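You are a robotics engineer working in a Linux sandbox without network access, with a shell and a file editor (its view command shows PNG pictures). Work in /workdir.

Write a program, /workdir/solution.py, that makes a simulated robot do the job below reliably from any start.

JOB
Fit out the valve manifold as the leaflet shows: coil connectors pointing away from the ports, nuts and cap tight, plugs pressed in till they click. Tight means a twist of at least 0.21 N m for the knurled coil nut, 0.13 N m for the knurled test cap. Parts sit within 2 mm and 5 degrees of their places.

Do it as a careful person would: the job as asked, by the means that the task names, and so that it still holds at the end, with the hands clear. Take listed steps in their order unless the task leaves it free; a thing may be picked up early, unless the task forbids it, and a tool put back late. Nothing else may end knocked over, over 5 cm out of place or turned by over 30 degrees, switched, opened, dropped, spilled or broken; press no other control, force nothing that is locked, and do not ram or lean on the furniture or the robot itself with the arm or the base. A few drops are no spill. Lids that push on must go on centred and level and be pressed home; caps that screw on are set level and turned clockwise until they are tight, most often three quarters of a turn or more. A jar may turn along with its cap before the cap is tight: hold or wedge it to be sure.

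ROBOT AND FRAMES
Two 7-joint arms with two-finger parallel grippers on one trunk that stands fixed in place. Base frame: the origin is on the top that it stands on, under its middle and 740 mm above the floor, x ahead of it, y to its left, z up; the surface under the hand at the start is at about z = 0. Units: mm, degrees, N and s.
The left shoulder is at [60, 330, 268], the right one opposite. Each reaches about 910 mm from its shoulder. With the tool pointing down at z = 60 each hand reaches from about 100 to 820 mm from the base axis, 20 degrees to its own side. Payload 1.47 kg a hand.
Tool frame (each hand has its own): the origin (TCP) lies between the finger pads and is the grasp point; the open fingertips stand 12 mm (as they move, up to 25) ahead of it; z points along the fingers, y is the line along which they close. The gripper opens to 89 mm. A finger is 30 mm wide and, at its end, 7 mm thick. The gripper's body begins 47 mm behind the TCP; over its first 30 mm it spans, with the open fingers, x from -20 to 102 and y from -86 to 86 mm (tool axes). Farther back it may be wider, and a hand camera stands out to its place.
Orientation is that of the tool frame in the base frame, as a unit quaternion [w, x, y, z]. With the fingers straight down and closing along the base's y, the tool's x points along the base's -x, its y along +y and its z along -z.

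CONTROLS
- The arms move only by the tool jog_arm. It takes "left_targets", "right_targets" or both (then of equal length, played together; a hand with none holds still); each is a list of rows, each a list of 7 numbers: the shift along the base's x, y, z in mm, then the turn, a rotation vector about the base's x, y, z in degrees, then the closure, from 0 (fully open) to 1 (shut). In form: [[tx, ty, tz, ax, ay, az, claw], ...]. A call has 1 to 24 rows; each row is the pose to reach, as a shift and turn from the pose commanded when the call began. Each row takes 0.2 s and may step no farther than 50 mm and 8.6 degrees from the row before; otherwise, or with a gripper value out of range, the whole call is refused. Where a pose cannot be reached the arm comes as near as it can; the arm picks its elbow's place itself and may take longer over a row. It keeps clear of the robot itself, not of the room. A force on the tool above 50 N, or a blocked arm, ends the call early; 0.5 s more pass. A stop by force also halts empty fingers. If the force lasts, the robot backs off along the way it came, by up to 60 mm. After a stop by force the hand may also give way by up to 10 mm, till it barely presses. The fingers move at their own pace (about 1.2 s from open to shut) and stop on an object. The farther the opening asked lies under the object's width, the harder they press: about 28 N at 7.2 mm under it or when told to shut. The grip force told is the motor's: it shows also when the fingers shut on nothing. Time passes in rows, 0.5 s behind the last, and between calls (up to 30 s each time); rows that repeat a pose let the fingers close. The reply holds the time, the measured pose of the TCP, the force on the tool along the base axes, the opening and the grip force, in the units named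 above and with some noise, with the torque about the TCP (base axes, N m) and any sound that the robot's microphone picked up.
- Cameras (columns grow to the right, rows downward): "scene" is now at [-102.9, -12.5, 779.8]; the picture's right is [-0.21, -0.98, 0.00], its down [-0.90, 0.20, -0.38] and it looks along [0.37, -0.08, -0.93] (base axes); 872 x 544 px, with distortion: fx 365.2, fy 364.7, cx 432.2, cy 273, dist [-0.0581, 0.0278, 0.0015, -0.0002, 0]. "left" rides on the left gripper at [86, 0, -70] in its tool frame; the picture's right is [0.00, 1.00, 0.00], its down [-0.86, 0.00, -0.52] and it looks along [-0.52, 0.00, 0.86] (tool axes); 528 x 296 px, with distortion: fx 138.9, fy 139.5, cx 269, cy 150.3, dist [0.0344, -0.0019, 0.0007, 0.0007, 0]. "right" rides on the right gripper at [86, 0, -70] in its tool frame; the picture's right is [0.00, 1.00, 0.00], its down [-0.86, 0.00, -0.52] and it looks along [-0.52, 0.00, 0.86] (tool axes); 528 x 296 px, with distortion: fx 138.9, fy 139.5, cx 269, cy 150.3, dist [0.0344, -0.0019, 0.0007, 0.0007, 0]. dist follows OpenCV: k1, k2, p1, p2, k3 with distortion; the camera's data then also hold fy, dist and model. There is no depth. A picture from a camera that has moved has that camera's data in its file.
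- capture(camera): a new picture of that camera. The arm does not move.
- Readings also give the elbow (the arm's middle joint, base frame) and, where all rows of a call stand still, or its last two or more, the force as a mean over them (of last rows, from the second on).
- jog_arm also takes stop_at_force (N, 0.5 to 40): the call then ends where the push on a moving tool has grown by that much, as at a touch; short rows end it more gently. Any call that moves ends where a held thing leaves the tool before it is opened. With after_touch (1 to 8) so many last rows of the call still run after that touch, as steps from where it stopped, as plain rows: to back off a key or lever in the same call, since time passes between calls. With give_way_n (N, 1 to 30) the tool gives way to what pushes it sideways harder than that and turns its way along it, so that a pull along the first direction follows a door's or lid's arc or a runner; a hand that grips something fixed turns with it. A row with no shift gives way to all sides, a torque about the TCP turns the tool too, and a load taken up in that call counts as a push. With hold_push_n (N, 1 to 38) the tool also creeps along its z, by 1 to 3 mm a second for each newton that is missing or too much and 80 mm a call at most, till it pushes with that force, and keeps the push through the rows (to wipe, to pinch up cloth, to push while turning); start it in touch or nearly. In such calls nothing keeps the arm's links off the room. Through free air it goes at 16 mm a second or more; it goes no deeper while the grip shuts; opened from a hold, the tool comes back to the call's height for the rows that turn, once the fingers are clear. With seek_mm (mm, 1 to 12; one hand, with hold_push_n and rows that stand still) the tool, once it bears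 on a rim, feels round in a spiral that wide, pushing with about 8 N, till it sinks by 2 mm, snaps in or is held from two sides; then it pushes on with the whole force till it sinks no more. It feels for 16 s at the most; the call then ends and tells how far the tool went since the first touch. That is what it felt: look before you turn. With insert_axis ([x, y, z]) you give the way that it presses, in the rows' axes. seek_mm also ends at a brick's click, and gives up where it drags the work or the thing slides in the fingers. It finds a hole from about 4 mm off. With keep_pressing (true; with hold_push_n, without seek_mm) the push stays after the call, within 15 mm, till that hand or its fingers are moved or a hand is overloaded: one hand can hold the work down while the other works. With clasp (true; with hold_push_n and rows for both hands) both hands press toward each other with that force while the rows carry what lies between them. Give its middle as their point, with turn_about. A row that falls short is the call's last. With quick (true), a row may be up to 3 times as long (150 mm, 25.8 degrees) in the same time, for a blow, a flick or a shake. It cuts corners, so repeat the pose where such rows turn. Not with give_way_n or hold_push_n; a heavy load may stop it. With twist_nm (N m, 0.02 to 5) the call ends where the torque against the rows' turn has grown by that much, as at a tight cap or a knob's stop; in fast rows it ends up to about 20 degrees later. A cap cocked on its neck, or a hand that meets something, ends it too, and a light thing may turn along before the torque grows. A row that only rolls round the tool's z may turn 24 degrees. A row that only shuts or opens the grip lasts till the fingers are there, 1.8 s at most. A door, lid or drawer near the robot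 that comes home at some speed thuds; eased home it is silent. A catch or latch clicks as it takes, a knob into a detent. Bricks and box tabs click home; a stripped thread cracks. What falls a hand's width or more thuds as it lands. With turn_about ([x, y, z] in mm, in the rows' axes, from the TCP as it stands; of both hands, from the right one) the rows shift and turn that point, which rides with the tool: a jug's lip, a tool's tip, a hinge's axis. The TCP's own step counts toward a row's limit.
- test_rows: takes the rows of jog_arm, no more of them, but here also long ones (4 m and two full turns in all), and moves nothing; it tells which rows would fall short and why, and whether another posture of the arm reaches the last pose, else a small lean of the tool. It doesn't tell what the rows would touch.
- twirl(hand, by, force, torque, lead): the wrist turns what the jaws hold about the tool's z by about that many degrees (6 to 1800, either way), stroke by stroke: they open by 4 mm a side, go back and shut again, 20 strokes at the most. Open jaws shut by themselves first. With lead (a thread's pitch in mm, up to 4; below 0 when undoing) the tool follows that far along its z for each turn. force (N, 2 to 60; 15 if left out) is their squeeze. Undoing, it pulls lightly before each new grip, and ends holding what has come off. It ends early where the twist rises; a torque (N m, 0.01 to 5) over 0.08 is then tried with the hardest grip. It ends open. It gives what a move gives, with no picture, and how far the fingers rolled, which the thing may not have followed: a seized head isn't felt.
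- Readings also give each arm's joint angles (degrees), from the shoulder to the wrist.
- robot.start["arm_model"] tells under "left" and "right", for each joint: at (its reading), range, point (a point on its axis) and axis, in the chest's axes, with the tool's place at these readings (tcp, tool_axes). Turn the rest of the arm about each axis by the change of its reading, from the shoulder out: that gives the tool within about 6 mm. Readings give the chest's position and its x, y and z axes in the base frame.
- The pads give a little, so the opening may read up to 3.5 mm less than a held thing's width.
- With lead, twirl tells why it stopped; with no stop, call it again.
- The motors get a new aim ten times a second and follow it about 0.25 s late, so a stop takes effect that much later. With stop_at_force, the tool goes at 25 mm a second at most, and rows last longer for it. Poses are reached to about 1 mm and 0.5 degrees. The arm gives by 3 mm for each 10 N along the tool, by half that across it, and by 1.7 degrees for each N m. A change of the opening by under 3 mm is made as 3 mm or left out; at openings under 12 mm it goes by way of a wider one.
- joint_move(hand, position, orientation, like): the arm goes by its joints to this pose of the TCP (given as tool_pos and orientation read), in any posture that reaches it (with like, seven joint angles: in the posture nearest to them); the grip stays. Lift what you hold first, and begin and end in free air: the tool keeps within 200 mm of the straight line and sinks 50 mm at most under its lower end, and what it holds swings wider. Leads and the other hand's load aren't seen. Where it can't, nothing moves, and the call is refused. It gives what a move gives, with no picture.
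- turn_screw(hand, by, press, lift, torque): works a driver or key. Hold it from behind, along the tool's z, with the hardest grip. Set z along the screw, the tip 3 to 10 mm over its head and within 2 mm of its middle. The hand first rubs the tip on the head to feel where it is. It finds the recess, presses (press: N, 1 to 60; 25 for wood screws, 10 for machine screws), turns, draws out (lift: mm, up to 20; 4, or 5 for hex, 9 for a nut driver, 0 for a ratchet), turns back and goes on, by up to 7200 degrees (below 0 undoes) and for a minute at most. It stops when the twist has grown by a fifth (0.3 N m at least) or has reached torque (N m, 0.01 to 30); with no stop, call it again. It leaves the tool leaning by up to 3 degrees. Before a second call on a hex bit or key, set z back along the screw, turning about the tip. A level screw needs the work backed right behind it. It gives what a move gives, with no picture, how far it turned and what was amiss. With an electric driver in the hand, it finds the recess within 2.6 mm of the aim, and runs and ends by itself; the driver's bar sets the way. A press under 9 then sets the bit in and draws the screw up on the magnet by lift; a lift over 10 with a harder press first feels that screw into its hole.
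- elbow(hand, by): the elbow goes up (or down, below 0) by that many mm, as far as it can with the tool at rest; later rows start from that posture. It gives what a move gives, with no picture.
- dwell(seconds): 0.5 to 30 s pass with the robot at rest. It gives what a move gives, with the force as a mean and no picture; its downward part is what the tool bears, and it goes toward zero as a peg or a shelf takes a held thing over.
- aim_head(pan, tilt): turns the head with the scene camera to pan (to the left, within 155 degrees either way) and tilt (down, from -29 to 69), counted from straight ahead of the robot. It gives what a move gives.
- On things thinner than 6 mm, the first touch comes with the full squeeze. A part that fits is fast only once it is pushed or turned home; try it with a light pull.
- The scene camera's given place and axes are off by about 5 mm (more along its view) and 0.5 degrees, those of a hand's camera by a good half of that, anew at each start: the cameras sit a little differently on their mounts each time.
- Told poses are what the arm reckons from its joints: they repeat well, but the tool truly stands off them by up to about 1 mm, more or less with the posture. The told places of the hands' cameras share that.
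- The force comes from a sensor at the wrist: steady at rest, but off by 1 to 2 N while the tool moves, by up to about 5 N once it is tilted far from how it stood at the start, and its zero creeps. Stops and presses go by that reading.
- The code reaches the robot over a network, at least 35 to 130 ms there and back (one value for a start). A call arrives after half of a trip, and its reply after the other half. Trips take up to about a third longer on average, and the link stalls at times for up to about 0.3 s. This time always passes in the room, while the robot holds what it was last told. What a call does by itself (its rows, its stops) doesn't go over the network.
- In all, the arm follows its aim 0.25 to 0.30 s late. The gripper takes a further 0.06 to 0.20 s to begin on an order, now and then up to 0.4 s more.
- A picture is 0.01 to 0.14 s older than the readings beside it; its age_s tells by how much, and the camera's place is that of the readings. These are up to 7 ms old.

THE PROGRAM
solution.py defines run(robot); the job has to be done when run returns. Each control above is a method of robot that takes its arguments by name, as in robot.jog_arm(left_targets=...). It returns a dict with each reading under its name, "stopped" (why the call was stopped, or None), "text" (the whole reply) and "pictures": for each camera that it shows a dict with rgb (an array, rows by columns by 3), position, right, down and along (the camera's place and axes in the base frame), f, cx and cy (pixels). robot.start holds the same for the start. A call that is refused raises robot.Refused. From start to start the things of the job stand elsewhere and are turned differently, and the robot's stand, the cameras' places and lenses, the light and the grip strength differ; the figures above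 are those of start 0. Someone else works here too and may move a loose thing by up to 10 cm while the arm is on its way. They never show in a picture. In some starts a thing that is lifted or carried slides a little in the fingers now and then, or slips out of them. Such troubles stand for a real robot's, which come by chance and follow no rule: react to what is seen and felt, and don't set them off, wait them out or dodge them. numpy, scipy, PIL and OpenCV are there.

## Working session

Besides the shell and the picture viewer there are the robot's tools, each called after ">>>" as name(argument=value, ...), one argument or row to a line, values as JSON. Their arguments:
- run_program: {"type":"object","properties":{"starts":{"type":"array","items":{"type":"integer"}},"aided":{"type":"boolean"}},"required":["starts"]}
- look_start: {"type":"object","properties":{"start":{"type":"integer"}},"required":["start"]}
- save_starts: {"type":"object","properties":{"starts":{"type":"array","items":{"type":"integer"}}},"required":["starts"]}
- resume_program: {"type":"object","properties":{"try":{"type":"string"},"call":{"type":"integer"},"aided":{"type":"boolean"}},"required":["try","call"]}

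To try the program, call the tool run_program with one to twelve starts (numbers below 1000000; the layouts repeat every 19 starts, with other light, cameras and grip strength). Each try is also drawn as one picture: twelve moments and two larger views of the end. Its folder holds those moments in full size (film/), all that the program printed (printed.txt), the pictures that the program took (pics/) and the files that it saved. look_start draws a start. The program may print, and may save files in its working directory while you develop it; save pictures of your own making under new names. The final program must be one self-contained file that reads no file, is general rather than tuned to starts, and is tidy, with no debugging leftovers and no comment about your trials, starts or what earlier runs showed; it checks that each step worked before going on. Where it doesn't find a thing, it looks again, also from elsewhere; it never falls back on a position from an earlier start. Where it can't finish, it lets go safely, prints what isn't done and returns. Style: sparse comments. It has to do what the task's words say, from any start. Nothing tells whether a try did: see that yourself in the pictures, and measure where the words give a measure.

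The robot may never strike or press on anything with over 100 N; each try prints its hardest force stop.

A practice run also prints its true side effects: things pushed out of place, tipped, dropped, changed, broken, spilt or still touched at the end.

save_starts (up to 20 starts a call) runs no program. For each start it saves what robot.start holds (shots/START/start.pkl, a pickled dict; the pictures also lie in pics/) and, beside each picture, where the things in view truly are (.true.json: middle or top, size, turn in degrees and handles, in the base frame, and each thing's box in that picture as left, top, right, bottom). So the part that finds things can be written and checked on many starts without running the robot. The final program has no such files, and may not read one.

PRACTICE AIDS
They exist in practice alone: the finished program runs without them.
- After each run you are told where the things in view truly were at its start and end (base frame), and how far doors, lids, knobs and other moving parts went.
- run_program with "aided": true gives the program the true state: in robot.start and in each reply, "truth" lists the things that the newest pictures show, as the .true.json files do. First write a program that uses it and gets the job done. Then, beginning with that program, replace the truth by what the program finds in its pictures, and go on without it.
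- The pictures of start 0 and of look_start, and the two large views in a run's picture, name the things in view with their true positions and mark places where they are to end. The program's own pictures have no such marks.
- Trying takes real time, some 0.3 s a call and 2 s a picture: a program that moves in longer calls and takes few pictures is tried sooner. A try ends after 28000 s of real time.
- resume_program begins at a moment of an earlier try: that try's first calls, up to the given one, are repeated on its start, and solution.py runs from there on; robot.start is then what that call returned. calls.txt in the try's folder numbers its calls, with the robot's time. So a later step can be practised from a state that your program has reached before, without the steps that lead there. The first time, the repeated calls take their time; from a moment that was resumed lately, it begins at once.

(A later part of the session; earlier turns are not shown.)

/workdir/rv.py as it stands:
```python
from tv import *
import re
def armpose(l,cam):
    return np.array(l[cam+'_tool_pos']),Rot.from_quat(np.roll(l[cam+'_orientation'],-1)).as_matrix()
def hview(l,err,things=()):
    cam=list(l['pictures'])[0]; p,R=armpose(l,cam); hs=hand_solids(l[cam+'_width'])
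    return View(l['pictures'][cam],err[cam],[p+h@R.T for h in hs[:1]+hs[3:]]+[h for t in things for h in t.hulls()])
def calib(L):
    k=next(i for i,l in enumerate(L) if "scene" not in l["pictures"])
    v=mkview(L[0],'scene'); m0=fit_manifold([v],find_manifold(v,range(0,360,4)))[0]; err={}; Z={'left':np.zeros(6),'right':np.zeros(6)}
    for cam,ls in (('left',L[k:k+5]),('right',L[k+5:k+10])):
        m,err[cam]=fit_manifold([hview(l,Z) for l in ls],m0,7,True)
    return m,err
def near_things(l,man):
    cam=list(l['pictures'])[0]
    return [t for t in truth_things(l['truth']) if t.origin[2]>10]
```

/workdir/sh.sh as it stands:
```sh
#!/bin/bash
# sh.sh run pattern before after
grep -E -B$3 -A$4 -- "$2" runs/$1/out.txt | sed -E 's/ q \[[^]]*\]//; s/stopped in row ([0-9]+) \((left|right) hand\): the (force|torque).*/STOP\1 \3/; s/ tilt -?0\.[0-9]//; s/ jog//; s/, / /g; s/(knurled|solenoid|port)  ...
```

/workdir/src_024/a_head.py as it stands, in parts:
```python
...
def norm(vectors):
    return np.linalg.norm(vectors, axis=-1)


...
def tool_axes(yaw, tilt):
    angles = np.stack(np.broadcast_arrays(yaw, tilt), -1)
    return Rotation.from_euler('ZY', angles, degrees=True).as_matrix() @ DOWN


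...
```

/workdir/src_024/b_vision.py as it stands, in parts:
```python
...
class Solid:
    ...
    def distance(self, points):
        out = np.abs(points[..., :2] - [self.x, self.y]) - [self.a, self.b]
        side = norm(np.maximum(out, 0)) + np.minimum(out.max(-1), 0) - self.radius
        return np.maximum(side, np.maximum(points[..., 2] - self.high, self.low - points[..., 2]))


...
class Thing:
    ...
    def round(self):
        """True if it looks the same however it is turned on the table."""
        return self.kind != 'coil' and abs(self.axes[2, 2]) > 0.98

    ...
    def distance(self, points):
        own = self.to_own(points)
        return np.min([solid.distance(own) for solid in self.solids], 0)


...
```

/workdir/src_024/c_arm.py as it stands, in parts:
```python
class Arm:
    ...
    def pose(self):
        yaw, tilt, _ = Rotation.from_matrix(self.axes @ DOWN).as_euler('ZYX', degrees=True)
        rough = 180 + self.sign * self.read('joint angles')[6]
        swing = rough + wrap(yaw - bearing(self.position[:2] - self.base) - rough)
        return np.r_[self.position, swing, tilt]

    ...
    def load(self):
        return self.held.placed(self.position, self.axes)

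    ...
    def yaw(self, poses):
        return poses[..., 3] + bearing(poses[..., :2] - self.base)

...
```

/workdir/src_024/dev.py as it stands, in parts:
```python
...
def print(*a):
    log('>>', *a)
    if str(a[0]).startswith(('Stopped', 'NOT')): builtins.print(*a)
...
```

```bash
cd /workdir && for s in 1 3 9; do ./sh.sh 024_start$s 'not get (over|down)|did not close' 5 0 190 | grep -v -E 'capture|test|loose'; echo; done
```

```text
   truth coil nut [220.0 150.0 8.0] rel [  -5.9   -0.1 -167.5] yaw -110.0 tilt 0 [0.0 16.0]
>> move nut grey right 0.28 [221.5 149.1  27.8 236.    0. ] [ 291.5 -112.3  114.8  320.     0. ] 280.0 True 
#245 r t592 [226.0 150.1 175.5] yaw -52.9 F [0.3 -0.1 0.0] Mz 0.02 w 44.0    
#246 r t593 [226.0 150.1 175.5] yaw -52.9 F [0.5 -0.2 -0.2] Mz 0.02 w 44.0    
>> MISHAP the hand did not get over the part
--
   truth plug [361.0 109.0 12.0] rel [  0.5  22.  -61.2] yaw 149.0 tilt 0 [0.0 23.0]
>> hover cap yellow 0.56 [360.8  86.9   9.5] up=[0. 0. 1.] yaw 0 [0.9 0.4 0. ]
#454 l t1043 [361.0 86.5 47.2] yaw -163.2 F [-0.8 0.3 1.2] Mz 0.03 w 37.6 {'stop_at_force': 6}  STOP2 force
>> MISHAP the hand did not get down to the part
--
   truth plug [362.0 109.0 12.0] rel [  1.7  22.4 -60.7] yaw 149.0 tilt 0 [0.0 23.0]
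>> hover cap yellow 0.58 [359.7  86.2   9.5] up=[0. 0. 1.] yaw 0 [-0.7 -0.5  0. ]
#468 l t1077 [359.9 86.0 47.1] yaw -162.9 F [-0.8 0.4 1.0] Mz 0.04 w 37.6 {'stop_at_force': 6}  STOP2 force
>> MISHAP the hand did not get down to the part

#341 l t783 [410.4 -238.9 73.3] yaw 98.4 tilt 57.0 F [-0.4 1.7 -0.6] Mz 0.04 w 38.7    
   truth plug [413.0 -254.0 11.0] rel [  2.6 -15.1 -62.3] yaw 171.0 tilt 109 [-8.0 30.0]
>> hover plug red 0.81 [ 412.3 -253.4   10.8] up=[-0.9  0.  -0.3] yaw -261 [-0.1  0.1  0. ]
#343 l t788 [412.8 -239.4 31.2] yaw 98.9 tilt 57.1 F [-0.8 1.7 -0.6] Mz 0.1 w 38.7 {'stop_at_force': 6}   
>> MISHAP the hand did not get down to the part
--
   truth plug [113.0 39.0 12.0] rel [ -4.2   0.4 -72.9] yaw 15.0 tilt 0 [0.0 23.0]
>> hover plug yellow 0.73 [112.2  38.9  11.5] up=[0. 0. 1.] yaw 0 [-1.5 -0.6  0. ]
#435 l t998 [116.0 39.4 40.4] yaw -175.8 tilt -12.1 F [-0.6 0.9 -0.8] Mz 0.09 w 30.1 {'stop_at_force': 6}   
#436 l t999 [116.0 39.4 40.4] yaw -175.8 tilt -12.1 F [-0.59 0.87 -0.89] Mz 0.09 w 0.0    
>> MISHAP the fingers did not close on the part

#365 l t840 [372.3 -196.4 72.8] yaw 120.9 tilt 52.0 F [0.3 -0.1 -1.6] Mz 0.0 w 36.7    
>> hover cap yellow 0.77 [ 378.9 -211.6   11. ] up=[-1.  0.  0.] yaw -239 [-1.  -0.3  0. ]
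#367 l t843 [371.0 -196.8 40.5] yaw 120.7 tilt 52.4 F [0.6 -0.3 -1.7] Mz -0.02 w 36.7 {'stop_at_force': 6}  stopped in row 3 (left hand): the arm was blocked (hand on something outside); the
>> MISHAP the hand did not get down to the part
--
   truth plug [344.0 -390.0 11.0] rel [  0.6   1.6 -71.5] yaw -106.0 tilt 109 [-7.0 28.0]
>> hover plug yellow 0.62 [ 345.3 -388.6   11.5] up=[0. 0. 1.] yaw 0 [1.5 2.  0. ]
#643 r t1436 [345.4 -387.9 37.5] yaw 112.0 F [-0.4 -0.4 -0.9] Mz 0.02 w 30.8 {'stop_at_force': 6}   
#644 r t1438 [345.4 -387.9 37.4] yaw 112.0 F [-0.4 -0.65 -0.73] Mz 0.03 w 24.8    
>> MISHAP the fingers did not close on the part
```

```bash
cd /workdir && ./sh.sh 024_start3 '^#436 ' 3 6 230 | grep -E 'truth|loose|#436'; ./sh.sh 024_start9 '^#367 ' 9 22 330 | grep -v -E 'capture|test'; grep -E '^#36[5-7] ' runs/024_start9/out.txt | grep -o ' q \[[^]]*\]'; ./sh.sh 024_start1 '^#245 ' 8 0 250; grep -E '^#24[1-6] ' runs/024_start1/out.txt | grep -o ' q \[[^]]*\]'
```

```text
   truth plug [113.0 39.0 12.0] rel [ -4.2   0.4 -72.9] yaw 15.0 tilt 0 [0.0 23.0]
#436 l t999 [116.0 39.4 40.4] yaw -175.8 tilt -12.1 F [-0.59 0.87 -0.89] Mz 0.09 w 0.0    
   loose yellpl(118,-29)0.66
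#363 l t836 [371.4 -196.1 175.8] yaw 119.8 tilt 52.2 F [0.7 -0.4 -1.7] Mz -0.02 w 36.7    
   loose bluepl(107,-13)0.82 yellpl(354,-310)0.67 redpl(304,-227)0.78 yellpl(141,-204)0.72 yellca~(379,-211)0.77
>> move cap yellow left 1.13 [ 371.3 -196.8   29.2  180.1   52. ] [385.7 222.7  30.9 126.5 -38. ] 0.0 False up=[-1.  0.  0.] yaw -239
#365 l t840 [372.3 -196.4 72.8] yaw 120.9 tilt 52.0 F [0.3 -0.1 -1.6] Mz 0.0 w 36.7    
>> hover cap yellow 0.77 [ 378.9 -211.6   11. ] up=[-1.  0.  0.] yaw -239 [-1.  -0.3  0. ]
#367 l t843 [371.0 -196.8 40.5] yaw 120.7 tilt 52.4 F [0.6 -0.3 -1.7] Mz -0.02 w 36.7 {'stop_at_force': 6}  stopped in row 3 (left hand): the arm was blocked (hand on something outside); the commanded pose is 
>> MISHAP the hand did not get down to the part
#368 l t845 [370.8 -197.3 174.5] yaw 120.7 tilt 52.4 F [0.4 -0.15 -1.49] Mz -0.02 w 36.7    
   loose bluepl(107,-13)0.82 yellpl(354,-310)0.67 redpl(304,-227)0.78 yellpl(141,-204)0.72 yellca~(379,-211)0.76
#370 l t852 [348.2 166.8 206.6] yaw 150.4 tilt 16.0 F [0.3 0.1 -1.2] Mz -0.01 w 36.7    
#371 l t855 [319.3 640.3 250.1] yaw -129.8 F [0.1 0.0 -1.1] Mz 0.0 w 36.7    
#374 r t856 [320.0 -640.1 250.0] yaw 130.3 F [-0.19 -0.09 -0.52] Mz 0.02 w 37.5    
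#375 r t860 [387.8 -225.0 174.3] yaw -129.6 F [-0.2 0.1 -0.7] Mz 0.02 w 37.5    
#377 r t864 [387.8 -226.4 175.4] yaw -59.6 tilt 60.0 F [-1.8 -4.1 3.0] Mz -0.48 w 37.5    
   loose bluepl(107,-13)0.82 yellpl(354,-310)0.67 redpl(304,-227)0.78 yellpl(141,-204)0.72 yellca~(378,-214)0.76
>> move cap yellow right 1.13 [ 385.7 -225.3   31.4  104.3  -30. ] [ 388.1 -168.8   27.5  267.2   60. ] 0.0 False up=[-1.  0.  0.] yaw -58
#381 r t871 [386.5 -225.9 175.8] yaw -145.3 F [0.0 0.0 -0.6] Mz 0.02 w 37.5    
#382 r t875 [385.1 -225.5 76.6] yaw 122.1 tilt -29.7 F [-1.3 -2.0 1.0] Mz -0.15 w 37.5    
 q [85, 40, -33, 129, -20, -40, 31]
 q [85, 47, -32, 127, -17, -45, 32]
#240 test r every row is in reach
#241 r t582 [320.0 -205.6 209.2] yaw -123.5 F [0.4 -0.2 0.3] Mz 0.01 w 44.0    
#242 r t586 [226.6 150.0 175.7] yaw -52.9 F [0.2 -0.2 0.1] Mz 0.02 w 44.0    
#243 r t587 [225.9 150.1 175.5] yaw -52.9 F [0.5 0.0 -0.1] Mz 0.02 w 44.0    
#244 capture right pic 40
   truth coil nut [220.0 150.0 8.0] rel [  -5.9   -0.1 -167.5] yaw -110.0 tilt 0 [0.0 16.0]
   loose yellca(360,87)0.54 bluepl(134,-201)0.78 yellpl(179,-270)0.69 greynu(221,149)0.83 redpl(152,45)0.83
>> move nut grey right 0.28 [221.5 149.1  27.8 236.    0. ] [ 291.5 -112.3  114.8  320.     0. ] 280.0 True 
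#245 r t592 [226.0 150.1 175.5] yaw -52.9 F [0.3 -0.1 0.0] Mz 0.02 w 44.0    
 q [2, -39, 21, 152, 14, 66, -44]
 q [24, 15, 50, 113, -14, 57, -46]
 q [24, 15, 50, 113, -13, 58, -47]
 q [24, 15, 50, 113, -13, 58, -47]
 q [24, 15, 50, 113, -13, 58, -47]
```

```bash
cd /workdir && python - <<'E'
from rv import *
st=pickle.load(open('shots/9/start.pkl','rb')); m=st['arm_model']['left']
def fk(q):
    R=np.eye(3); t=np.zeros(3); P=[]
    for j in range(7):
        p=R@np.array(m['point'][j])+t; a=R@np.array(m['axis'][j]); P.append(p+st['chest position'])
        Q=Rot.from_rotvec(a*(q[j]-m['at'][j]),degrees=True).as_matrix(); R=Q@R; t=Q@(t-p)+p
    return np.array(P),R@np.array(m['tcp'])+t+st['chest position']
P,t=fk([85,47,-32,127,-17,-45,32]); print(P.round(),t)
for y in (-12,50,112): print(y,[round(float(Thing('nut',np.array([291.,y,87])).distance(p))) for p in P[4:]],round(float(Thing('coil',np.array([291.,y,43])).distance(P[5]))))
a=Arm(type('R',(),{'start':st}),'left'); pose=np.array([[371,-196.8,40.5,180.1,52.4]]); along=tool_axes(a.yaw(pose),pose[:,4])[0,:,2]
w=pose[0,:3]-247*along; b=a.shoulder-w; b-=b@along*along; print(w,w+76*b/norm(b))
E
```

```text
[[ 60. 330. 268.]
 [ 60. 330. 268.]
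 [ 79. 117. 468.]
 [109.  89. 436.]
 [285.  24. 139.]
 [285.  24. 139.]
 [309. -97. 131.]] [ 368.65 -199.84   40.87]
-12 [36, 36, 73] 52
50 [36, 36, 134] 52
112 [74, 74, 195] 69
[271.2  -28.47 191.21] [247.91  11.63 130.99]
```

```bash
cd /workdir && ls && wc -l src/*.py && cat build.sh && cat src/a_head.py
```

```text
__pycache__
base0.py
build.sh
cal0.npy
dv.py
ev.sh
fall.py
fitman.py
geo.py
lay.py
lib.py
mont.py
o.sh
pics
runs
rv.py
sh.sh
sheet.py
shots
show.py
solution.py
src
src_019
src_020
src_024
start0
sub.py
t1.py
t10.py
t11.py
t12.py
t13.py
t14.py
t15.py
t16.py
t17.py
t18.py
t19.py
t2.py
t20.py
t21.py
t22.py
t23.py
t24.py
t25.py
t26.py
t27.py
t28.py
t29.py
t3.py
t30.py
t31.py
t32.py
t33.py
t34.py
t35.py
t36.py
t37.py
t4.py
t5.py
t6.py
t7.py
t8.py
t9.py
tv.py
v
x1.py
x2.py
x3.py
x4.py
x5.py
   67 src/a_head.py
  535 src/b_vision.py
  179 src/c_arm.py
  388 src/d_bench.py
   66 src/dev.py
  256 src/e_job.py
 1491 total
#!/bin/bash
# usage: build.sh final | dev [extra.py]
cd /workdir
if [ "$1" = final ]; then cat src/[a-e]_*.py > solution.py; else cat src/[a-e]_*.py $2 src/dev.py $3 > solution.py; fi
cat src/[a-e]_*.py > lib.py
python -m py_compile solution.py && wc -l solution.py
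"""Fits out the valve manifold: coils, coil nuts, test cap and port plugs, in the leaflet's order.

Lengths are in mm, angles in degrees, forces in N. A hand pose is (x, y, z, swing, tilt): swing is
the tool's yaw counted from the line out of the arm's own base, tilt its lean about the closing axis.
"""
from dataclasses import dataclass, field, replace
from functools import lru_cache

import cv2
import numpy as np
from scipy.ndimage import map_coordinates
from scipy.optimize import least_squares
from scipy.spatial.transform import Rotation

DOWN = np.diag([-1.0, 1.0, -1.0])
TRAVEL_Z = 175.0
LANE = (320.0, 400.0)
SWING = (40.0, 320.0)


class Failure(Exception):
    """The job cannot go on."""


class Mishap(Exception):
    """A step did not work and can be tried again."""


def wrap(angle, period=360.0):
    return (angle + period / 2) % period - period / 2


def heading(angle):
    angle = np.radians(angle)
    return np.stack([np.cos(angle), np.sin(angle)], -1)


def bearing(vector):
    return np.degrees(np.arctan2(vector[..., 1], vector[..., 0]))


def norm(vectors):
    return np.linalg.norm(vectors, axis=-1)


def spin(yaw):
    c, s = heading(yaw)
    return np.array([[c, -s, 0.0], [s, c, 0.0], [0.0, 0.0, 1.0]])


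def tipped(angle, axis='y'):
    return Rotation.from_euler(axis, angle, degrees=True).as_matrix()


def tool_axes(yaw, tilt):
    angles = np.stack(np.broadcast_arrays(yaw, tilt), -1)
    return Rotation.from_euler('ZY', angles, degrees=True).as_matrix() @ DOWN


def raised(pose, height):
    return pose + np.array([0, 0, height, 0, 0])


def fingertip(width):
    """How far the fingertips stand ahead of the TCP at this opening."""
    return np.sqrt(55.0 ** 2 - (width / 2 - 8.9) ** 2) - 30.0
```

```bash
cd /workdir && cat src/b_vision.py
```

```text
@dataclass(frozen=True)
class Solid:
    """An upright prism with a rounded-rectangle section: centre, half sides, corner radius, heights."""
    x: float
    y: float
    a: float
    b: float
    radius: float
    low: float
    high: float

    def vertices(self):
        around = heading(np.arange(7.5, 360, 15))
        ring = np.sign(around) * [self.a, self.b] + 1.006 * self.radius * around + [self.x, self.y]
        return np.vstack([np.c_[ring, np.full(len(ring), z)] for z in (self.low, self.high)])

    def distance(self, points):
        out = np.abs(points[..., :2] - [self.x, self.y]) - [self.a, self.b]
        side = norm(np.maximum(out, 0)) + np.minimum(out.max(-1), 0) - self.radius
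        return np.maximum(side, np.maximum(points[..., 2] - self.high, self.low - points[..., 2]))


def cylinder(radius, low, high, x=0.0, y=0.0):
    return Solid(x, y, 0, 0, radius, low, high)


STEMS = [(26.0, y) for y in (62.0, 0.0, -62.0)]
PORTS = [(-32.0, y) for y in (74.0, 39.0, -39.0, -74.0)]
TEST_POINT = (-32.0, 0.0)
DECK = 34.5
SHAPES = {
    'coil': [Solid(0, 0, 9, 9, 10, 0, 44), Solid(22.5, 0, 4, 13, 0.5, 10, 37)],
    'nut': [cylinder(14, 0, 16)],
    'cap': [cylinder(11, 0, 19)],
    'plug': [cylinder(8, 0, 9), cylinder(11.5, 9, 11), cylinder(7.5, 11, 23)],
    'manifold': [Solid(0, 0, 70, 115, 0, 0, 3), Solid(0, 0, 53, 93, 2, 3, DECK), cylinder(7, DECK, 63, *TEST_POINT),
                 *(cylinder(6.5, DECK, 97, *stem) for stem in STEMS)],
    'leaflet': [Solid(50, y, 50, 70, 0, z, z + 102) for y in (-140, 0, 140) for z in (0, 102, 204)],
    'column': [cylinder(78, 0, 12), Solid(-70, 0, 22, 25, 0, 0, 70), *(cylinder(52, z, z + 100) for z in (0, 100, 200))],
    'shoulder': [cylinder(125, 200, 420)],
    'mast': [cylinder(49, 0, 48), cylinder(42, 48, 90), Solid(-5, 0, 76, 26, 0, 84, 112), cylinder(42, 65, 120, -88),
             *(cylinder(30, z, z + 80, 0.3 * (70 - z)) for z in range(110, 600, 80))],
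}
# The ways in which a fallen part can rest, each with the lead in score that it needs over standing upright.
FALLEN = {
    'coil': [(tipped(angle, axis), 0.01) for axis in 'yx' for angle in (-90, 90)] + [(tipped(180), 0.01)],
    'nut': [(tipped(90), 0.0), (tipped(180), 0.02)],
    'cap': [(tipped(90), 0.025), (tipped(180), 0.02)],
    'plug': [(tipped(108), 0.005), (tipped(69), 0.02), (tipped(180), 0.025)],
}
LEAFLET_INK = [(-195, -58, 25, 107), (-40, 90, 35, 85), (-30, 65, 85, 118), (102, 192, 168, 200), (-35, 195, 280, 298),
               (-190, -110, 190, 240)]
PINS = [Solid(32.5, 0, 5.5, 3.2, 0, 31, 32.4), *(Solid(32.5, y, 5.5, 0.7, 0, 20, 26.3) for y in (-9, 9))]
KINDS = {'grey': ('nut', 'coil'), 'green': ('coil',), 'yellow': ('plug', 'cap'), 'red': ('plug',), 'blue': ('plug',)}


@dataclass(eq=False)
class Thing:
    kind: str
    origin: np.ndarray
    axes: np.ndarray = field(default_factory=lambda: np.eye(3))
    colour: str = 'grey'
    score: float = 0.0
    grain: float = 9.0
    views: tuple = ()

    @property
    def height(self):
        return SHAPES[self.kind][-1 if self.kind == 'plug' else 0].high

    @property
    def centre(self):
        return self.to_world([0, 0, self.height / 2])

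    @property
    def yaw(self):
        return bearing(self.axes[:, 0])

    @property
    def upright(self):
        return self.axes[2, 2] > 0.98

    @property
    def round(self):
        """True if it looks the same however it is turned on the table."""
        return self.kind != 'coil' and abs(self.axes[2, 2]) > 0.98

    @property
    def solids(self):
        return SHAPES[self.kind] + PINS * (self.kind == 'coil')

    @property
    def lowest(self):
        return min(self.to_world(solid.vertices())[:, 2].min() for solid in self.solids)

    def lies_like(self, other):
        alike = (self.axes * other.axes).sum(0) > 0.97
        return self.kind == other.kind and (alike.all() if self.kind == 'coil' else alike[2])

    def to_world(self, points):
        return self.origin + np.asarray(points) @ self.axes.T

    def to_own(self, points):
        return (points - self.origin) @ self.axes

    def placed(self, origin, axes):
        """A copy of a thing that is given in the frame with this origin and these axes."""
        return Thing(self.kind, origin + axes @ self.origin, axes @ self.axes, self.colour)

    def relative(self, origin, axes):
        return self.placed(-origin @ axes, axes.T)

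    def moved(self, twist):
        """A copy shifted by twist[:3] and turned about its middle by the rotation vector twist[3:]."""
        turn, centre = Rotation.from_rotvec(twist[3:], degrees=True).as_matrix(), self.centre
        return Thing(self.kind, centre + twist[:3] + turn @ (self.origin - centre), turn @ self.axes, self.colour)

    def spun(self, yaw):
        return self.moved(np.r_[0, 0, 0, 0, 0, yaw])

    def hulls(self):
        return [self.to_world(solid.vertices()) for solid in SHAPES[self.kind]]

    def distance(self, points):
        own = self.to_own(points)
        return np.min([solid.distance(own) for solid in self.solids], 0)


class View:
    """A picture with its camera; pixels behind known obstacles are marked as blocked."""

    def __init__(self, picture, error=np.zeros(6), screens=()):
        self.picture, self.error = picture, error
        self.origin, self.axes = self.camera(error)
        rgb = picture['rgb'].astype(np.float32) + 1
        self.rgb = rgb / np.median(rgb[:len(rgb) * 2 // 3].reshape(-1, 3), 0).astype(np.float32)
        self.shade = self.rgb.min(2)
        self.blocked = np.zeros(rgb.shape[:2], np.uint8)
        for vertices in screens:
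            ahead = vertices[(vertices - self.origin) @ self.axes[:, 2] > 5]
            if len(ahead) > 2:
                cv2.fillConvexPoly(self.blocked, cv2.convexHull(self.project(ahead).round().astype(np.int32)), 1)
        self.blocked = cv2.dilate(self.blocked, np.ones((3, 3), np.uint8))

    def camera(self, error):
        axes = np.c_[self.picture['right'], self.picture['down'], self.picture['along']]
        return self.picture['position'] + axes @ error[:3], axes @ Rotation.from_rotvec(error[3:], degrees=True).as_matrix()

    def project(self, points, error=None):
        origin, axes = (self.origin, self.axes) if error is None else self.camera(self.error + error)
        local = (points - origin) @ axes
        depth = np.maximum(local[..., 2], 1.0)
        x, y = local[..., 0] / depth, local[..., 1] / depth
        k1, k2, p1, p2, k3 = self.picture['dist']
        r = np.minimum(x * x + y * y, 6.0)
        gain = 1 + r * (k1 + r * (k2 + r * k3))
        u = x * gain + np.clip(2 * p1 * x * y + p2 * (r + 2 * x * x), -0.1, 0.1)
        v = y * gain + np.clip(p1 * (r + 2 * y * y) + 2 * p2 * x * y, -0.1, 0.1)
        pixels = np.stack([self.picture['f'] * u + self.picture['cx'], self.picture['fy'] * v + self.picture['cy']], -1)
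        return np.clip(pixels, -5000, 5000)

    def grain(self, point):
        """Millimetres to the pixel at this point."""
        return max((point - self.origin) @ self.axes[:, 2], 0.6 * norm(point - self.origin)) / self.picture['f']

    def covers(self, points):
        return norm(points[..., :2] - self.origin[:2]) < 1.5 * self.origin[2]

    def open_at(self, pixels):
        u, v = np.moveaxis(pixels.round().astype(int), -1, 0)
        rows, columns = self.blocked.shape
        inside = (u > 1) & (v > 1) & (u < columns - 2) & (v < rows - 2)
        return inside & (self.blocked[np.clip(v, 0, rows - 1), np.clip(u, 0, columns - 1)] == 0)

    def warp(self, points):
        pixels = self.project(points).astype(np.float32)
        return cv2.remap(self.rgb, pixels, None, cv2.INTER_LINEAR, borderMode=cv2.BORDER_REPLICATE), self.open_at(pixels)

    def edges(self, pixels, normals, signs, reach):
        """The strongest step along each normal: brighter outside for sign 1, darker for -1, either for 0."""
        steps = np.arange(-reach - 0.6, reach + 0.61, 0.2)
        line = pixels[:, None] + steps[:, None] * normals[:, None]
        profile = map_coordinates(self.shade, [line[..., 1], line[..., 0]], order=3, mode='nearest')
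        rise = (profile[:, 6:] - profile[:, :-6]) / np.maximum(profile.max(1, keepdims=True), 0.3)
        rise = np.where(signs[:, None] == 0, np.abs(rise), rise * signs[:, None])
        best = rise.argmax(1)
        good = (rise.max(1) > 0.08) & (best > 0) & (best < rise.shape[1] - 1) & self.open_at(pixels)
        return pixels + steps[3:-3][best, None] * normals, good


def circle(x, y, z, radius, count):
    around = np.c_[heading(np.arange(count) * 360 / count), np.zeros(count)]
    return np.array([x, y, z]) + radius * around, around


def mark_normals(view, points, outward):
    """Picture normals of level edges, given by their points and outward directions."""
    pixels = view.project(points)
    along = view.project(points + 0.1 * np.cross([0, 0, 1.0], outward)) - pixels
    normals = along[:, ::-1] * [1, -1] / np.maximum(norm(along), 1e-9)[:, None]
    return normals * np.sign(((view.project(points + 0.1 * outward) - pixels) * normals).sum(1))[:, None]


def outline(view, thing):
    """Points of the thing on its visible edges, with their picture normals and signs."""
    rims = []
    for vertices in thing.hulls():
        pixels = view.project(vertices).astype(np.float32)
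        order = cv2.convexHull(pixels, returnPoints=False)[:, 0]
        rims.append((vertices[order], pixels[order]))
    points, normals = [], []
    for vertices, pixels in rims:
        sides = np.roll(pixels, -1, 0) - pixels
        run = np.r_[0, np.cumsum(np.maximum(norm(sides), 1e-6))]
        marks = (np.arange(48) + 0.5) * run[-1] / 48
        index = np.searchsorted(run, marks) - 1
        share = ((marks - run[index]) / np.diff(run)[index])[:, None]
        spots = pixels[index] + share * sides[index]
        free = [all(cv2.pointPolygonTest(other, tuple(spot), True) < -0.4 for _, other in rims if other is not pixels)
                for spot in spots.tolist()]
        points.append((vertices[index] * (1 - share) + np.roll(vertices, -1, 0)[index] * share)[free])
        normals.append((sides[index][:, ::-1] * [1, -1] / np.diff(run)[index, None])[free])
    signs = [np.ones(sum(map(len, points)))]
    if thing.kind == 'coil' and thing.axes[2, 2] > 0.9:
        for radius, sign in ((11.7, -1), (7.2, 1)):
            ring, outward = circle(0, 0, 44, radius, 16)
            points.append(thing.to_world(ring))
            normals.append(mark_normals(view, points[-1], outward @ thing.axes.T))
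            signs.append(np.full(16, sign))
    return np.vstack(points), np.vstack(normals), np.concatenate(signs)


def fit(view, thing, reaches=(5.0, 3.0, 1.5)):
    """Slides the thing over the table until its outline lies on the edges in the picture."""
    moves = np.eye(6)[[0, 1] if thing.round else [0, 1, 5]]
    for reach in reaches:
        points, normals, signs = outline(view, thing)
        found, good = view.edges(view.project(points), normals, signs, max(reach / view.grain(thing.centre), 1.3))
        own = thing.to_own(points)

        def misfit(amounts):
            gaps = ((view.project(thing.moved(amounts @ moves).to_world(own)) - found) * normals).sum(1)
            return np.r_[gaps[good], 0.02 * amounts]

        thing = thing.moved(least_squares(misfit, np.zeros(len(moves)), loss='cauchy', f_scale=max(reach / 4, 0.4),
                                          max_nfev=8).x @ moves)
    return thing


def colour_name(tint):
    red, green, blue = tint / max(tint)
    leads = {'red': red - green - 0.3, 'yellow': min(red, green) - blue - 0.2,
             'blue': blue - max(red, green) - 0.16, 'green': green - max(red, blue) - 0.08}
    return next((name for name, lead in leads.items() if lead > 0), 'grey')


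def faces(view, thing):
    """The thing's faces in painting order, each with a label: 1 side, 2 end, 3 ring or floor, 4 bore, 5 pins, 6 socket."""
    eye, layers = thing.to_own(view.origin), []
    for solid in sorted(SHAPES[thing.kind], key=lambda solid: -solid.distance(eye)):
        vertices = solid.vertices()
        layers.append((vertices, 1))
        if not solid.low < eye[2] < solid.high:
            layers.append((np.split(vertices, 2)[int(eye[2] > solid.high)], 2))
    if thing.kind == 'coil':
        pins = [(pin.vertices(), 5) for pin in PINS]
        layers = layers + [(Solid(27, 0, 0, 13, 0, 10, 37).vertices(), 6), *pins] if eye[0] > 27 else pins + layers
        if max(-eye[2], eye[2] - 44) > 0.2 * norm(eye):
            layers += [(circle(0, 0, 44, 11.7, 20)[0], 3)] * int(eye[2] > 0) + [(circle(0, 0, 44 * (eye[2] > 0), 7.2, 16)[0], 4)]
    elif thing.kind in ('nut', 'cap') and -eye[2] > 0.15 * norm(eye):
        floor = circle(0, 0, 11, 6.7, 16)[0]
        floor += (eye - floor) * 11 / (11 - eye[2])
        layers += [(circle(0, 0, 0, 6.7, 16)[0], 4), (floor / np.maximum(norm(floor) / 6, 1)[:, None], 3)]
    return [(thing.to_world(points), label) for points, label in layers]


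def appraise(view, thing):
    """How much of the picture around the thing a flat-shaded drawing of it explains, and the thing's tint."""
    centre = thing.centre
    ray = (centre - view.origin) / norm(centre - view.origin)
    across = np.cross(ray, view.axes[:, 1])
    frame = np.array([across, np.cross(ray, across)]) / norm(across)
    step = 1.25 if thing.kind == 'coil' else 0.6
    offsets = np.stack(np.meshgrid(*[np.arange(-40, 41)] * 2), -1)
    rgb, seen = view.warp(centre + step * offsets @ frame)

    def paint(layers):
        canvas = np.zeros((243, 243), np.uint8)
        for vertices, label in layers:
            rays = vertices - view.origin
            flat = (rays * (norm(centre - view.origin) / (rays @ ray))[:, None]) @ frame.T * 3 / step + 121
            cv2.fillConvexPoly(canvas, cv2.convexHull((16 * flat).round().astype(np.int32)), label, shift=4)
        return canvas

    def soft(mask, blur):
        return cv2.GaussianBlur(cv2.resize(mask.astype(np.float32), (81, 81), interpolation=cv2.INTER_AREA), (0, 0), blur)

    labels, blur = paint(faces(view, thing)), 0.65 * view.grain(centre) / step
    regions = [soft(labels == label, blur) for label in range(1, 7)]
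    table = 1 - sum(regions)
    footprint = paint([(vertices * [1, 1, 0] + [0, 0, thing.origin[2] * thing.upright], 1) for vertices in thing.hulls()])
    body = table < 0.5
    nearby = cv2.distanceTransform((~body).astype(np.uint8), cv2.DIST_L2, 3) < 13
    window = seen & (norm(offsets) < 34 if thing.kind == 'coil' else nearby & (norm(offsets) < 40))
    if (body & window).sum() < 0.6 * body.sum() or (~body & window).sum() < 250:
        return 0.0, np.ones(3)
    sideways = frame @ np.cross(thing.axes[:, 2], ray)
    streaks = [regions[0] * wave(pitch * offsets @ sideways / (norm(sideways) + 1e-6))
               for wave in (np.sin, np.cos) for pitch in (0.15, 0.3) if thing.kind != 'coil']
    basis = np.stack([table, *regions, table * soft(footprint, 6), table * offsets[..., 0] / 40,
                      table * offsets[..., 1] / 40, *streaks], -1)[window]
    stiffness = np.diag([0.01] * 10 + [5] * len(streaks))
    colours = np.linalg.solve(basis.T @ basis + stiffness, basis.T @ rgb[window])
    colours[6] = np.clip(colours[6], 0.15 * colours[0], 0.55 * colours[0])
    error = np.abs(rgb[window] - basis @ colours).sum() / np.abs(rgb[window] - np.median(rgb[window & ~body], 0)).sum()
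    areas = basis[:, 1:3].sum(0)
    tint = areas @ colours[1:3] / areas.sum() / np.maximum(colours[0], 0.05)
    end, ring, bore = colours[2:5].sum(1)
    belied = regions[3].sum() > 1 and (ring < 1.3 * end if thing.kind == 'coil' and regions[2].any() else bore > 0.8 * end)
    return (1 - error - belied * (0.2 if thing.upright else 0.1)) * (tint.min() < 0.85), np.maximum(tint, 0.01)


def rate(view, thing, earlier=()):
    """The thing with its colour and its mean score in this picture and the earlier ones."""
    score, tint = appraise(view, thing)
    score = np.mean([score, *(appraise(other, fit(other, thing, (2.5, 1.5)))[0] for other in earlier)])
    return replace(thing, colour=colour_name(tint), score=float(score), grain=view.grain(thing.centre))


def resting(kind, axes, view, spot):
    """A thing of this kind lying on the table, its middle seen where the spot is."""
    thing = Thing(kind, np.zeros(3), axes)
    lift = thing.centre[2] - thing.lowest
    ray = spot - view.origin
    return thing.moved(np.r_[view.origin + ray * (lift - view.origin[2]) / ray[2] - thing.centre, 0, 0, 0])


def under_ring(view, coil):
    """The coil moved so that its bright top ring lies on the best such ring nearby."""
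    offsets = np.stack(np.meshgrid(*[np.arange(-44.0, 45)] * 2), -1)
    shade = view.warp(coil.centre + [0, 0, 22] + offsets @ np.eye(2, 3))[0].min(2)
    radius = norm(offsets[24:-24, 24:-24])
    ring, bore, body = (cv2.filter2D(shade, -1, (mask / mask.sum()).astype(np.float32))
                        for mask in (abs(radius - 9.5) < 2, radius < 5, abs(radius - 16) < 2))
    contrast = (2 * ring - bore - body - np.maximum(bore, body)) - 9 * (norm(offsets) > 26)
    return coil.moved(np.r_[offsets.reshape(-1, 2)[contrast.argmax()], 0, 0, 0, 0])


def over_shade(view, coil):
    """The coil moved so that its outline takes in the darkest patch nearby."""
    centre, offsets = coil.centre, np.stack(np.meshgrid(*[np.arange(-80.0, 81, 2)] * 2), -1)
    rgb, seen = view.warp(centre + offsets @ np.eye(2, 3))
    mask = np.zeros((61, 61), np.uint8)
    for vertices in coil.hulls():
        rays = vertices - view.origin
        flat = (view.origin + rays * (centre[2] - view.origin[2]) / rays[:, 2:] - centre)[:, :2] / 2 + 30
        cv2.fillConvexPoly(mask, cv2.convexHull(flat.clip(-99, 160).round().astype(np.int32)), 1)
    match = cv2.filter2D(np.clip(0.5 - rgb.min(2), -0.1, 0.1) * seen, -1, mask.astype(np.float32))
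    return coil.moved(np.r_[offsets.reshape(-1, 2)[np.where(norm(offsets) < 26, match, -np.inf).argmax()], 0, 0, 0, 0])


def best_turn(view, thing, earlier):
    """The thing turned and slid on the table to where it best explains the pictures."""
    if thing.kind == 'coil' and thing.upright:
        starts = list(map(under_ring(view, thing).spun, range(0, 360, 18)))
    elif thing.kind == 'coil':
        starts = [over_shade(view, thing.spun(yaw)) for yaw in range(0, 360, 15)]
    else:
        starts = [fit(view, thing.spun(yaw), (6.0,)) for yaw in range(0, 1 if thing.round else 360, 24)]
    starts = sorted(starts, key=lambda start: -sum(appraise(other, start)[0] for other in (view, *earlier)))[:4]
    return max((rate(view, fit(view, start), earlier) for start in starts), key=lambda guess: guess.score)


def identify(view, spot, kinds, upset, earlier=()):
    """The part that best explains the spot; the kinds in upset may also lie on a side or on their heads."""
    guesses = []
    for kind in kinds:
        first = rate(view, resting(kind, np.eye(3), view, spot))
        if first.score > 0 and kind in KINDS[first.colour]:
            for axes, lead in [(np.eye(3), 0.0)] + FALLEN[kind] * (kind in upset):
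                guess = best_turn(view, resting(kind, axes, view, spot), earlier)
                guesses.append(replace(guess, score=guess.score - lead))
    return max((thing for thing in guesses if thing.kind in KINDS[thing.colour]), key=lambda thing: thing.score, default=None)


def table_grid(z, step):
    return np.stack([*np.meshgrid(np.arange(-110, 570, step), np.arange(-800, 800, step), indexing='ij')], -1) \
        @ np.eye(2, 3) + [0, 0, z]


def blobs(view):
    """Spots that are darker than the table around them, each with the kinds that its size allows."""
    grid = table_grid(10, 2.5)
    rgb, seen = view.warp(grid)
    seen &= view.covers(grid)
    coarse = np.clip(rgb[::3, ::3] * 120, 1, 255).astype(np.uint8)
    coarse[~seen[::3, ::3]] = np.median(coarse[seen[::3, ::3]], 0) if seen.sum() > 99 else 120
    table = cv2.resize(cv2.medianBlur(coarse, 25), rgb.shape[1::-1]) / 120
    dark = (np.clip((0.9 - (rgb / table).min(2)) / 0.18, 0, 1) * seen).astype(np.float32)
    spots = []
    for sigma, window, kinds in ((3.2, 9, ('nut', 'cap', 'plug')), (7.5, 19, ('coil',))):
        if 'coil' in kinds:
            dark = cv2.morphologyEx(dark, cv2.MORPH_CLOSE, np.ones((5, 5), np.uint8))
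        depth = cv2.GaussianBlur(dark, (0, 0), sigma) - cv2.GaussianBlur(dark, (0, 0), 2.5 * sigma)
        peaks = (depth > 0.27) & (depth == cv2.dilate(depth, np.ones((window, window), np.uint8)))
        spots += [(spot, kinds) for spot in grid[peaks]]
    return spots


def find_parts(view, wanted, upset):
    found = [identify(view, spot, [kind for kind in kinds if kind in wanted], upset) for spot, kinds in blobs(view)]
    found, parts = [thing for thing in found if thing and thing.score > 0.5], []
    for thing in sorted(found, key=lambda thing: -thing.score - 0.1 * (thing.kind == 'coil')):
        if all(other.distance(thing.centre) > 4 and thing.distance(other.centre) > 4 for other in parts):
            parts.append(thing)
    return parts


def find_manifold(view, yaws):
    """Rough pose of the manifold from its dark ports and the dark mat under it, with a score."""
    step, maps = 2.5, []
    for z in (3, DECK):
        rgb, seen = view.warp(table_grid(z, step))
        maps.append((np.clip((0.6 - rgb.max(2)) / 0.25, 0, 1) * seen).astype(np.float32))
    offsets = step * np.stack(np.meshgrid(*[np.arange(-62, 63)] * 2, indexing='ij'), -1)
    best = (-1.0, None)
    for yaw in yaws:
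        own = offsets @ spin(yaw)[:2, :2]
        mat, deck = (np.abs(own) - [70, 115]).max(-1), (np.abs(own) - [55, 95]).max(-1)
        port = np.min([norm(own - port) for port in PORTS], 0)
        masks = (((mat < -2) & (deck > 2), (mat > 3) & (mat < 16)), (port < 7, (port > 11) & (deck < -3)))
        score = sum(cv2.filter2D(dark, -1, (on / on.sum() - off / off.sum()).astype(np.float32))
                    for dark, (on, off) in zip(maps, masks))
        if score.max() > best[0]:
            where = np.unravel_index(score.argmax(), score.shape)
            best = (score.max(), Thing('manifold', table_grid(0, step)[where], spin(yaw)))
    best[1].score = float(best[0])
    return best[1]


def find_leaflet(view):
    """Pose of the leaning leaflet from the large dark pictures printed on it, with a score."""
    sheet = np.stack(np.meshgrid(np.arange(-900, 901, 6.0), np.arange(6, 300, 6.0)), -1) @ np.eye(3)[1:]
    across, up = np.moveaxis(sheet[:, 115:186, 1:], -1, 0)
    paper = np.ones(across.shape, np.float32)
    for right, left, low, high in LEAFLET_INK:
        paper[(across > right) & (across < left) & (up > low) & (up < high)] = 0
    best = Thing('leaflet', np.zeros(3), score=-1.0)
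    for yaw in range(-15, 16, 3):
        axes = Rotation.from_euler('ZY', [yaw, 27], degrees=True).as_matrix()
        for x in range(360, 680, 6):
            rgb, seen = view.warp([x, 0, 0] + sheet @ axes.T)
            match = cv2.matchTemplate(np.where(seen, np.minimum(rgb.min(2), 0.8), 0.7), paper, cv2.TM_CCOEFF_NORMED)[0]
            if match.max() > best.score:
                best = Thing('leaflet', [x, 0, 0] + axes[:, 1] * (6 * match.argmax() - 690), axes, score=match.max())
    return best


def manifold_marks():
    """Level edges of the manifold: points, outward directions and signs."""
    marks = [(*circle(*port, DECK, 9, 20), 1) for port in PORTS]
    marks += [(*circle(*stem, 97, 5, 12), 0) for stem in STEMS] + [(*circle(*TEST_POINT, 62.7, 5, 12), 0)]
    for half, z, sign in (((54.5, 94.5), DECK, -1), ((70, 115), 3, 1)):
        for outward in np.array([(1, 0), (-1, 0), (0, 1), (0, -1)]):
            along = np.linspace(-0.85, 0.85, 16)[:, None] * np.abs(outward[::-1])
            marks.append((np.c_[(outward + along) * half, np.full(16, z)], np.tile([*outward, 0], (16, 1)), sign))
    return (np.vstack([m[0] for m in marks]), np.vstack([m[1] for m in marks]),
            np.concatenate([np.full(len(m[0]), m[2]) for m in marks]))


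def fit_manifold(views, manifold, reach=3, calibrate=False):
    """Fits the manifold's pose, and if asked the camera's mounting error, to the pictures."""
    points, outward, signs = manifold_marks()
    values = np.r_[np.zeros(7), manifold.origin[:2], manifold.yaw]
    stiffness = np.r_[0.3, 0.3, 0.2, 2, 2, 2, 3] * (1 if calibrate else 1000)

    def placed(values):
        return Thing('manifold', np.r_[values[7:9], 0], spin(values[9]))

    for reach in (*range(reach, 1, -1), 1.5, 1.5):
        thing, matches = placed(values), []
        world = thing.to_world(points)
        for view in views:
            rays = thing.to_own(view.origin) - points
            at_deck = points + rays * ((DECK - points[:, 2]) / rays[:, 2])[:, None]
            hidden = (points[:, 2] < 10) & ((np.abs(at_deck[:, :2]) - [55, 95]).max(1) < 3)
            normals = mark_normals(view, world, outward @ thing.axes.T)
            found, good = view.edges(view.project(world, values[:6]), normals, signs, reach)
            matches.append((view, good & ~hidden, found, normals))

        def misfit(values):
            world = placed(values).to_world(points)
            gaps = [(((view.project(world, values[:6]) - found) * normals).sum(1) + values[6] * signs)[good]
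                    for view, good, found, normals in matches]
            return np.concatenate([*gaps, np.repeat(values[:7] * stiffness / 4, 16)])

        result = least_squares(misfit, values, loss='cauchy', f_scale=reach / 5, max_nfev=12)
        values = result.x
    manifold = placed(values)
    manifold.score = float((np.abs(result.fun[:-112]) < 0.5).sum() / len(views))
    return manifold, values[:6]


def hand_solids(width):
    """Corner points of the hand's convex pieces in the tool frame."""
    def block(*levels):
        return np.array([(x, y, z) for xs, ys, z in levels for x in xs for y in ys], float)

    half, tip, knuckle = width / 2, fingertip(width), 60 + 0.3 * width
    pieces = [block(((-20, 37), (-51, 51), -47), ((-20, 37), (-51, 51), -75)),
              block(((-60, 45), (-51, 51), -75), ((-60, 45), (-51, 51), -150)),
              block(((72, 110), (-20, 20), -62), ((40, 110), (-20, 20), -100))]
    for side in (-1, 1):
        def span(inner, outer):
            return side * inner, side * outer
        pieces += [block(((-15, 15), span(half, half + 7), tip), ((-15, 15), span(half, half + 8), tip - 40)),
                   block(((-10, 10), span(half, half + 13), tip - 9), ((-13, 13), span(half, half + 17), tip - 45)),
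                   block(((-16, 16), span(half, half + 19), tip - 42), ((-18, 18), span(half, knuckle), -45),
                         ((-18, 18), span(half, knuckle), -65))]
    return pieces


@lru_cache
def hand_points(width):
    """Points all over the hand and the wrist in the tool frame."""
    clouds = [circle(0, 0, z, 55, 16)[0] for z in range(-300, -150, 30)]
    for index, piece in enumerate(hand_solids(width)):
        levels = piece.reshape(-1, 2, 2, 3)
        counts = (np.ptp(piece, axis=0)[[2, 0, 1]] / (14 if index < 3 else 6)).astype(int) + 2
        grid = np.indices(counts).reshape(3, -1).T / (counts - 1)
        skin = grid[(grid % 1 == 0).any(1)] * (np.array(levels.shape[:3]) - 1)
        clouds.append(np.stack([map_coordinates(levels[..., i], skin.T, order=1) for i in range(3)], -1))
    return np.vstack(clouds)
```

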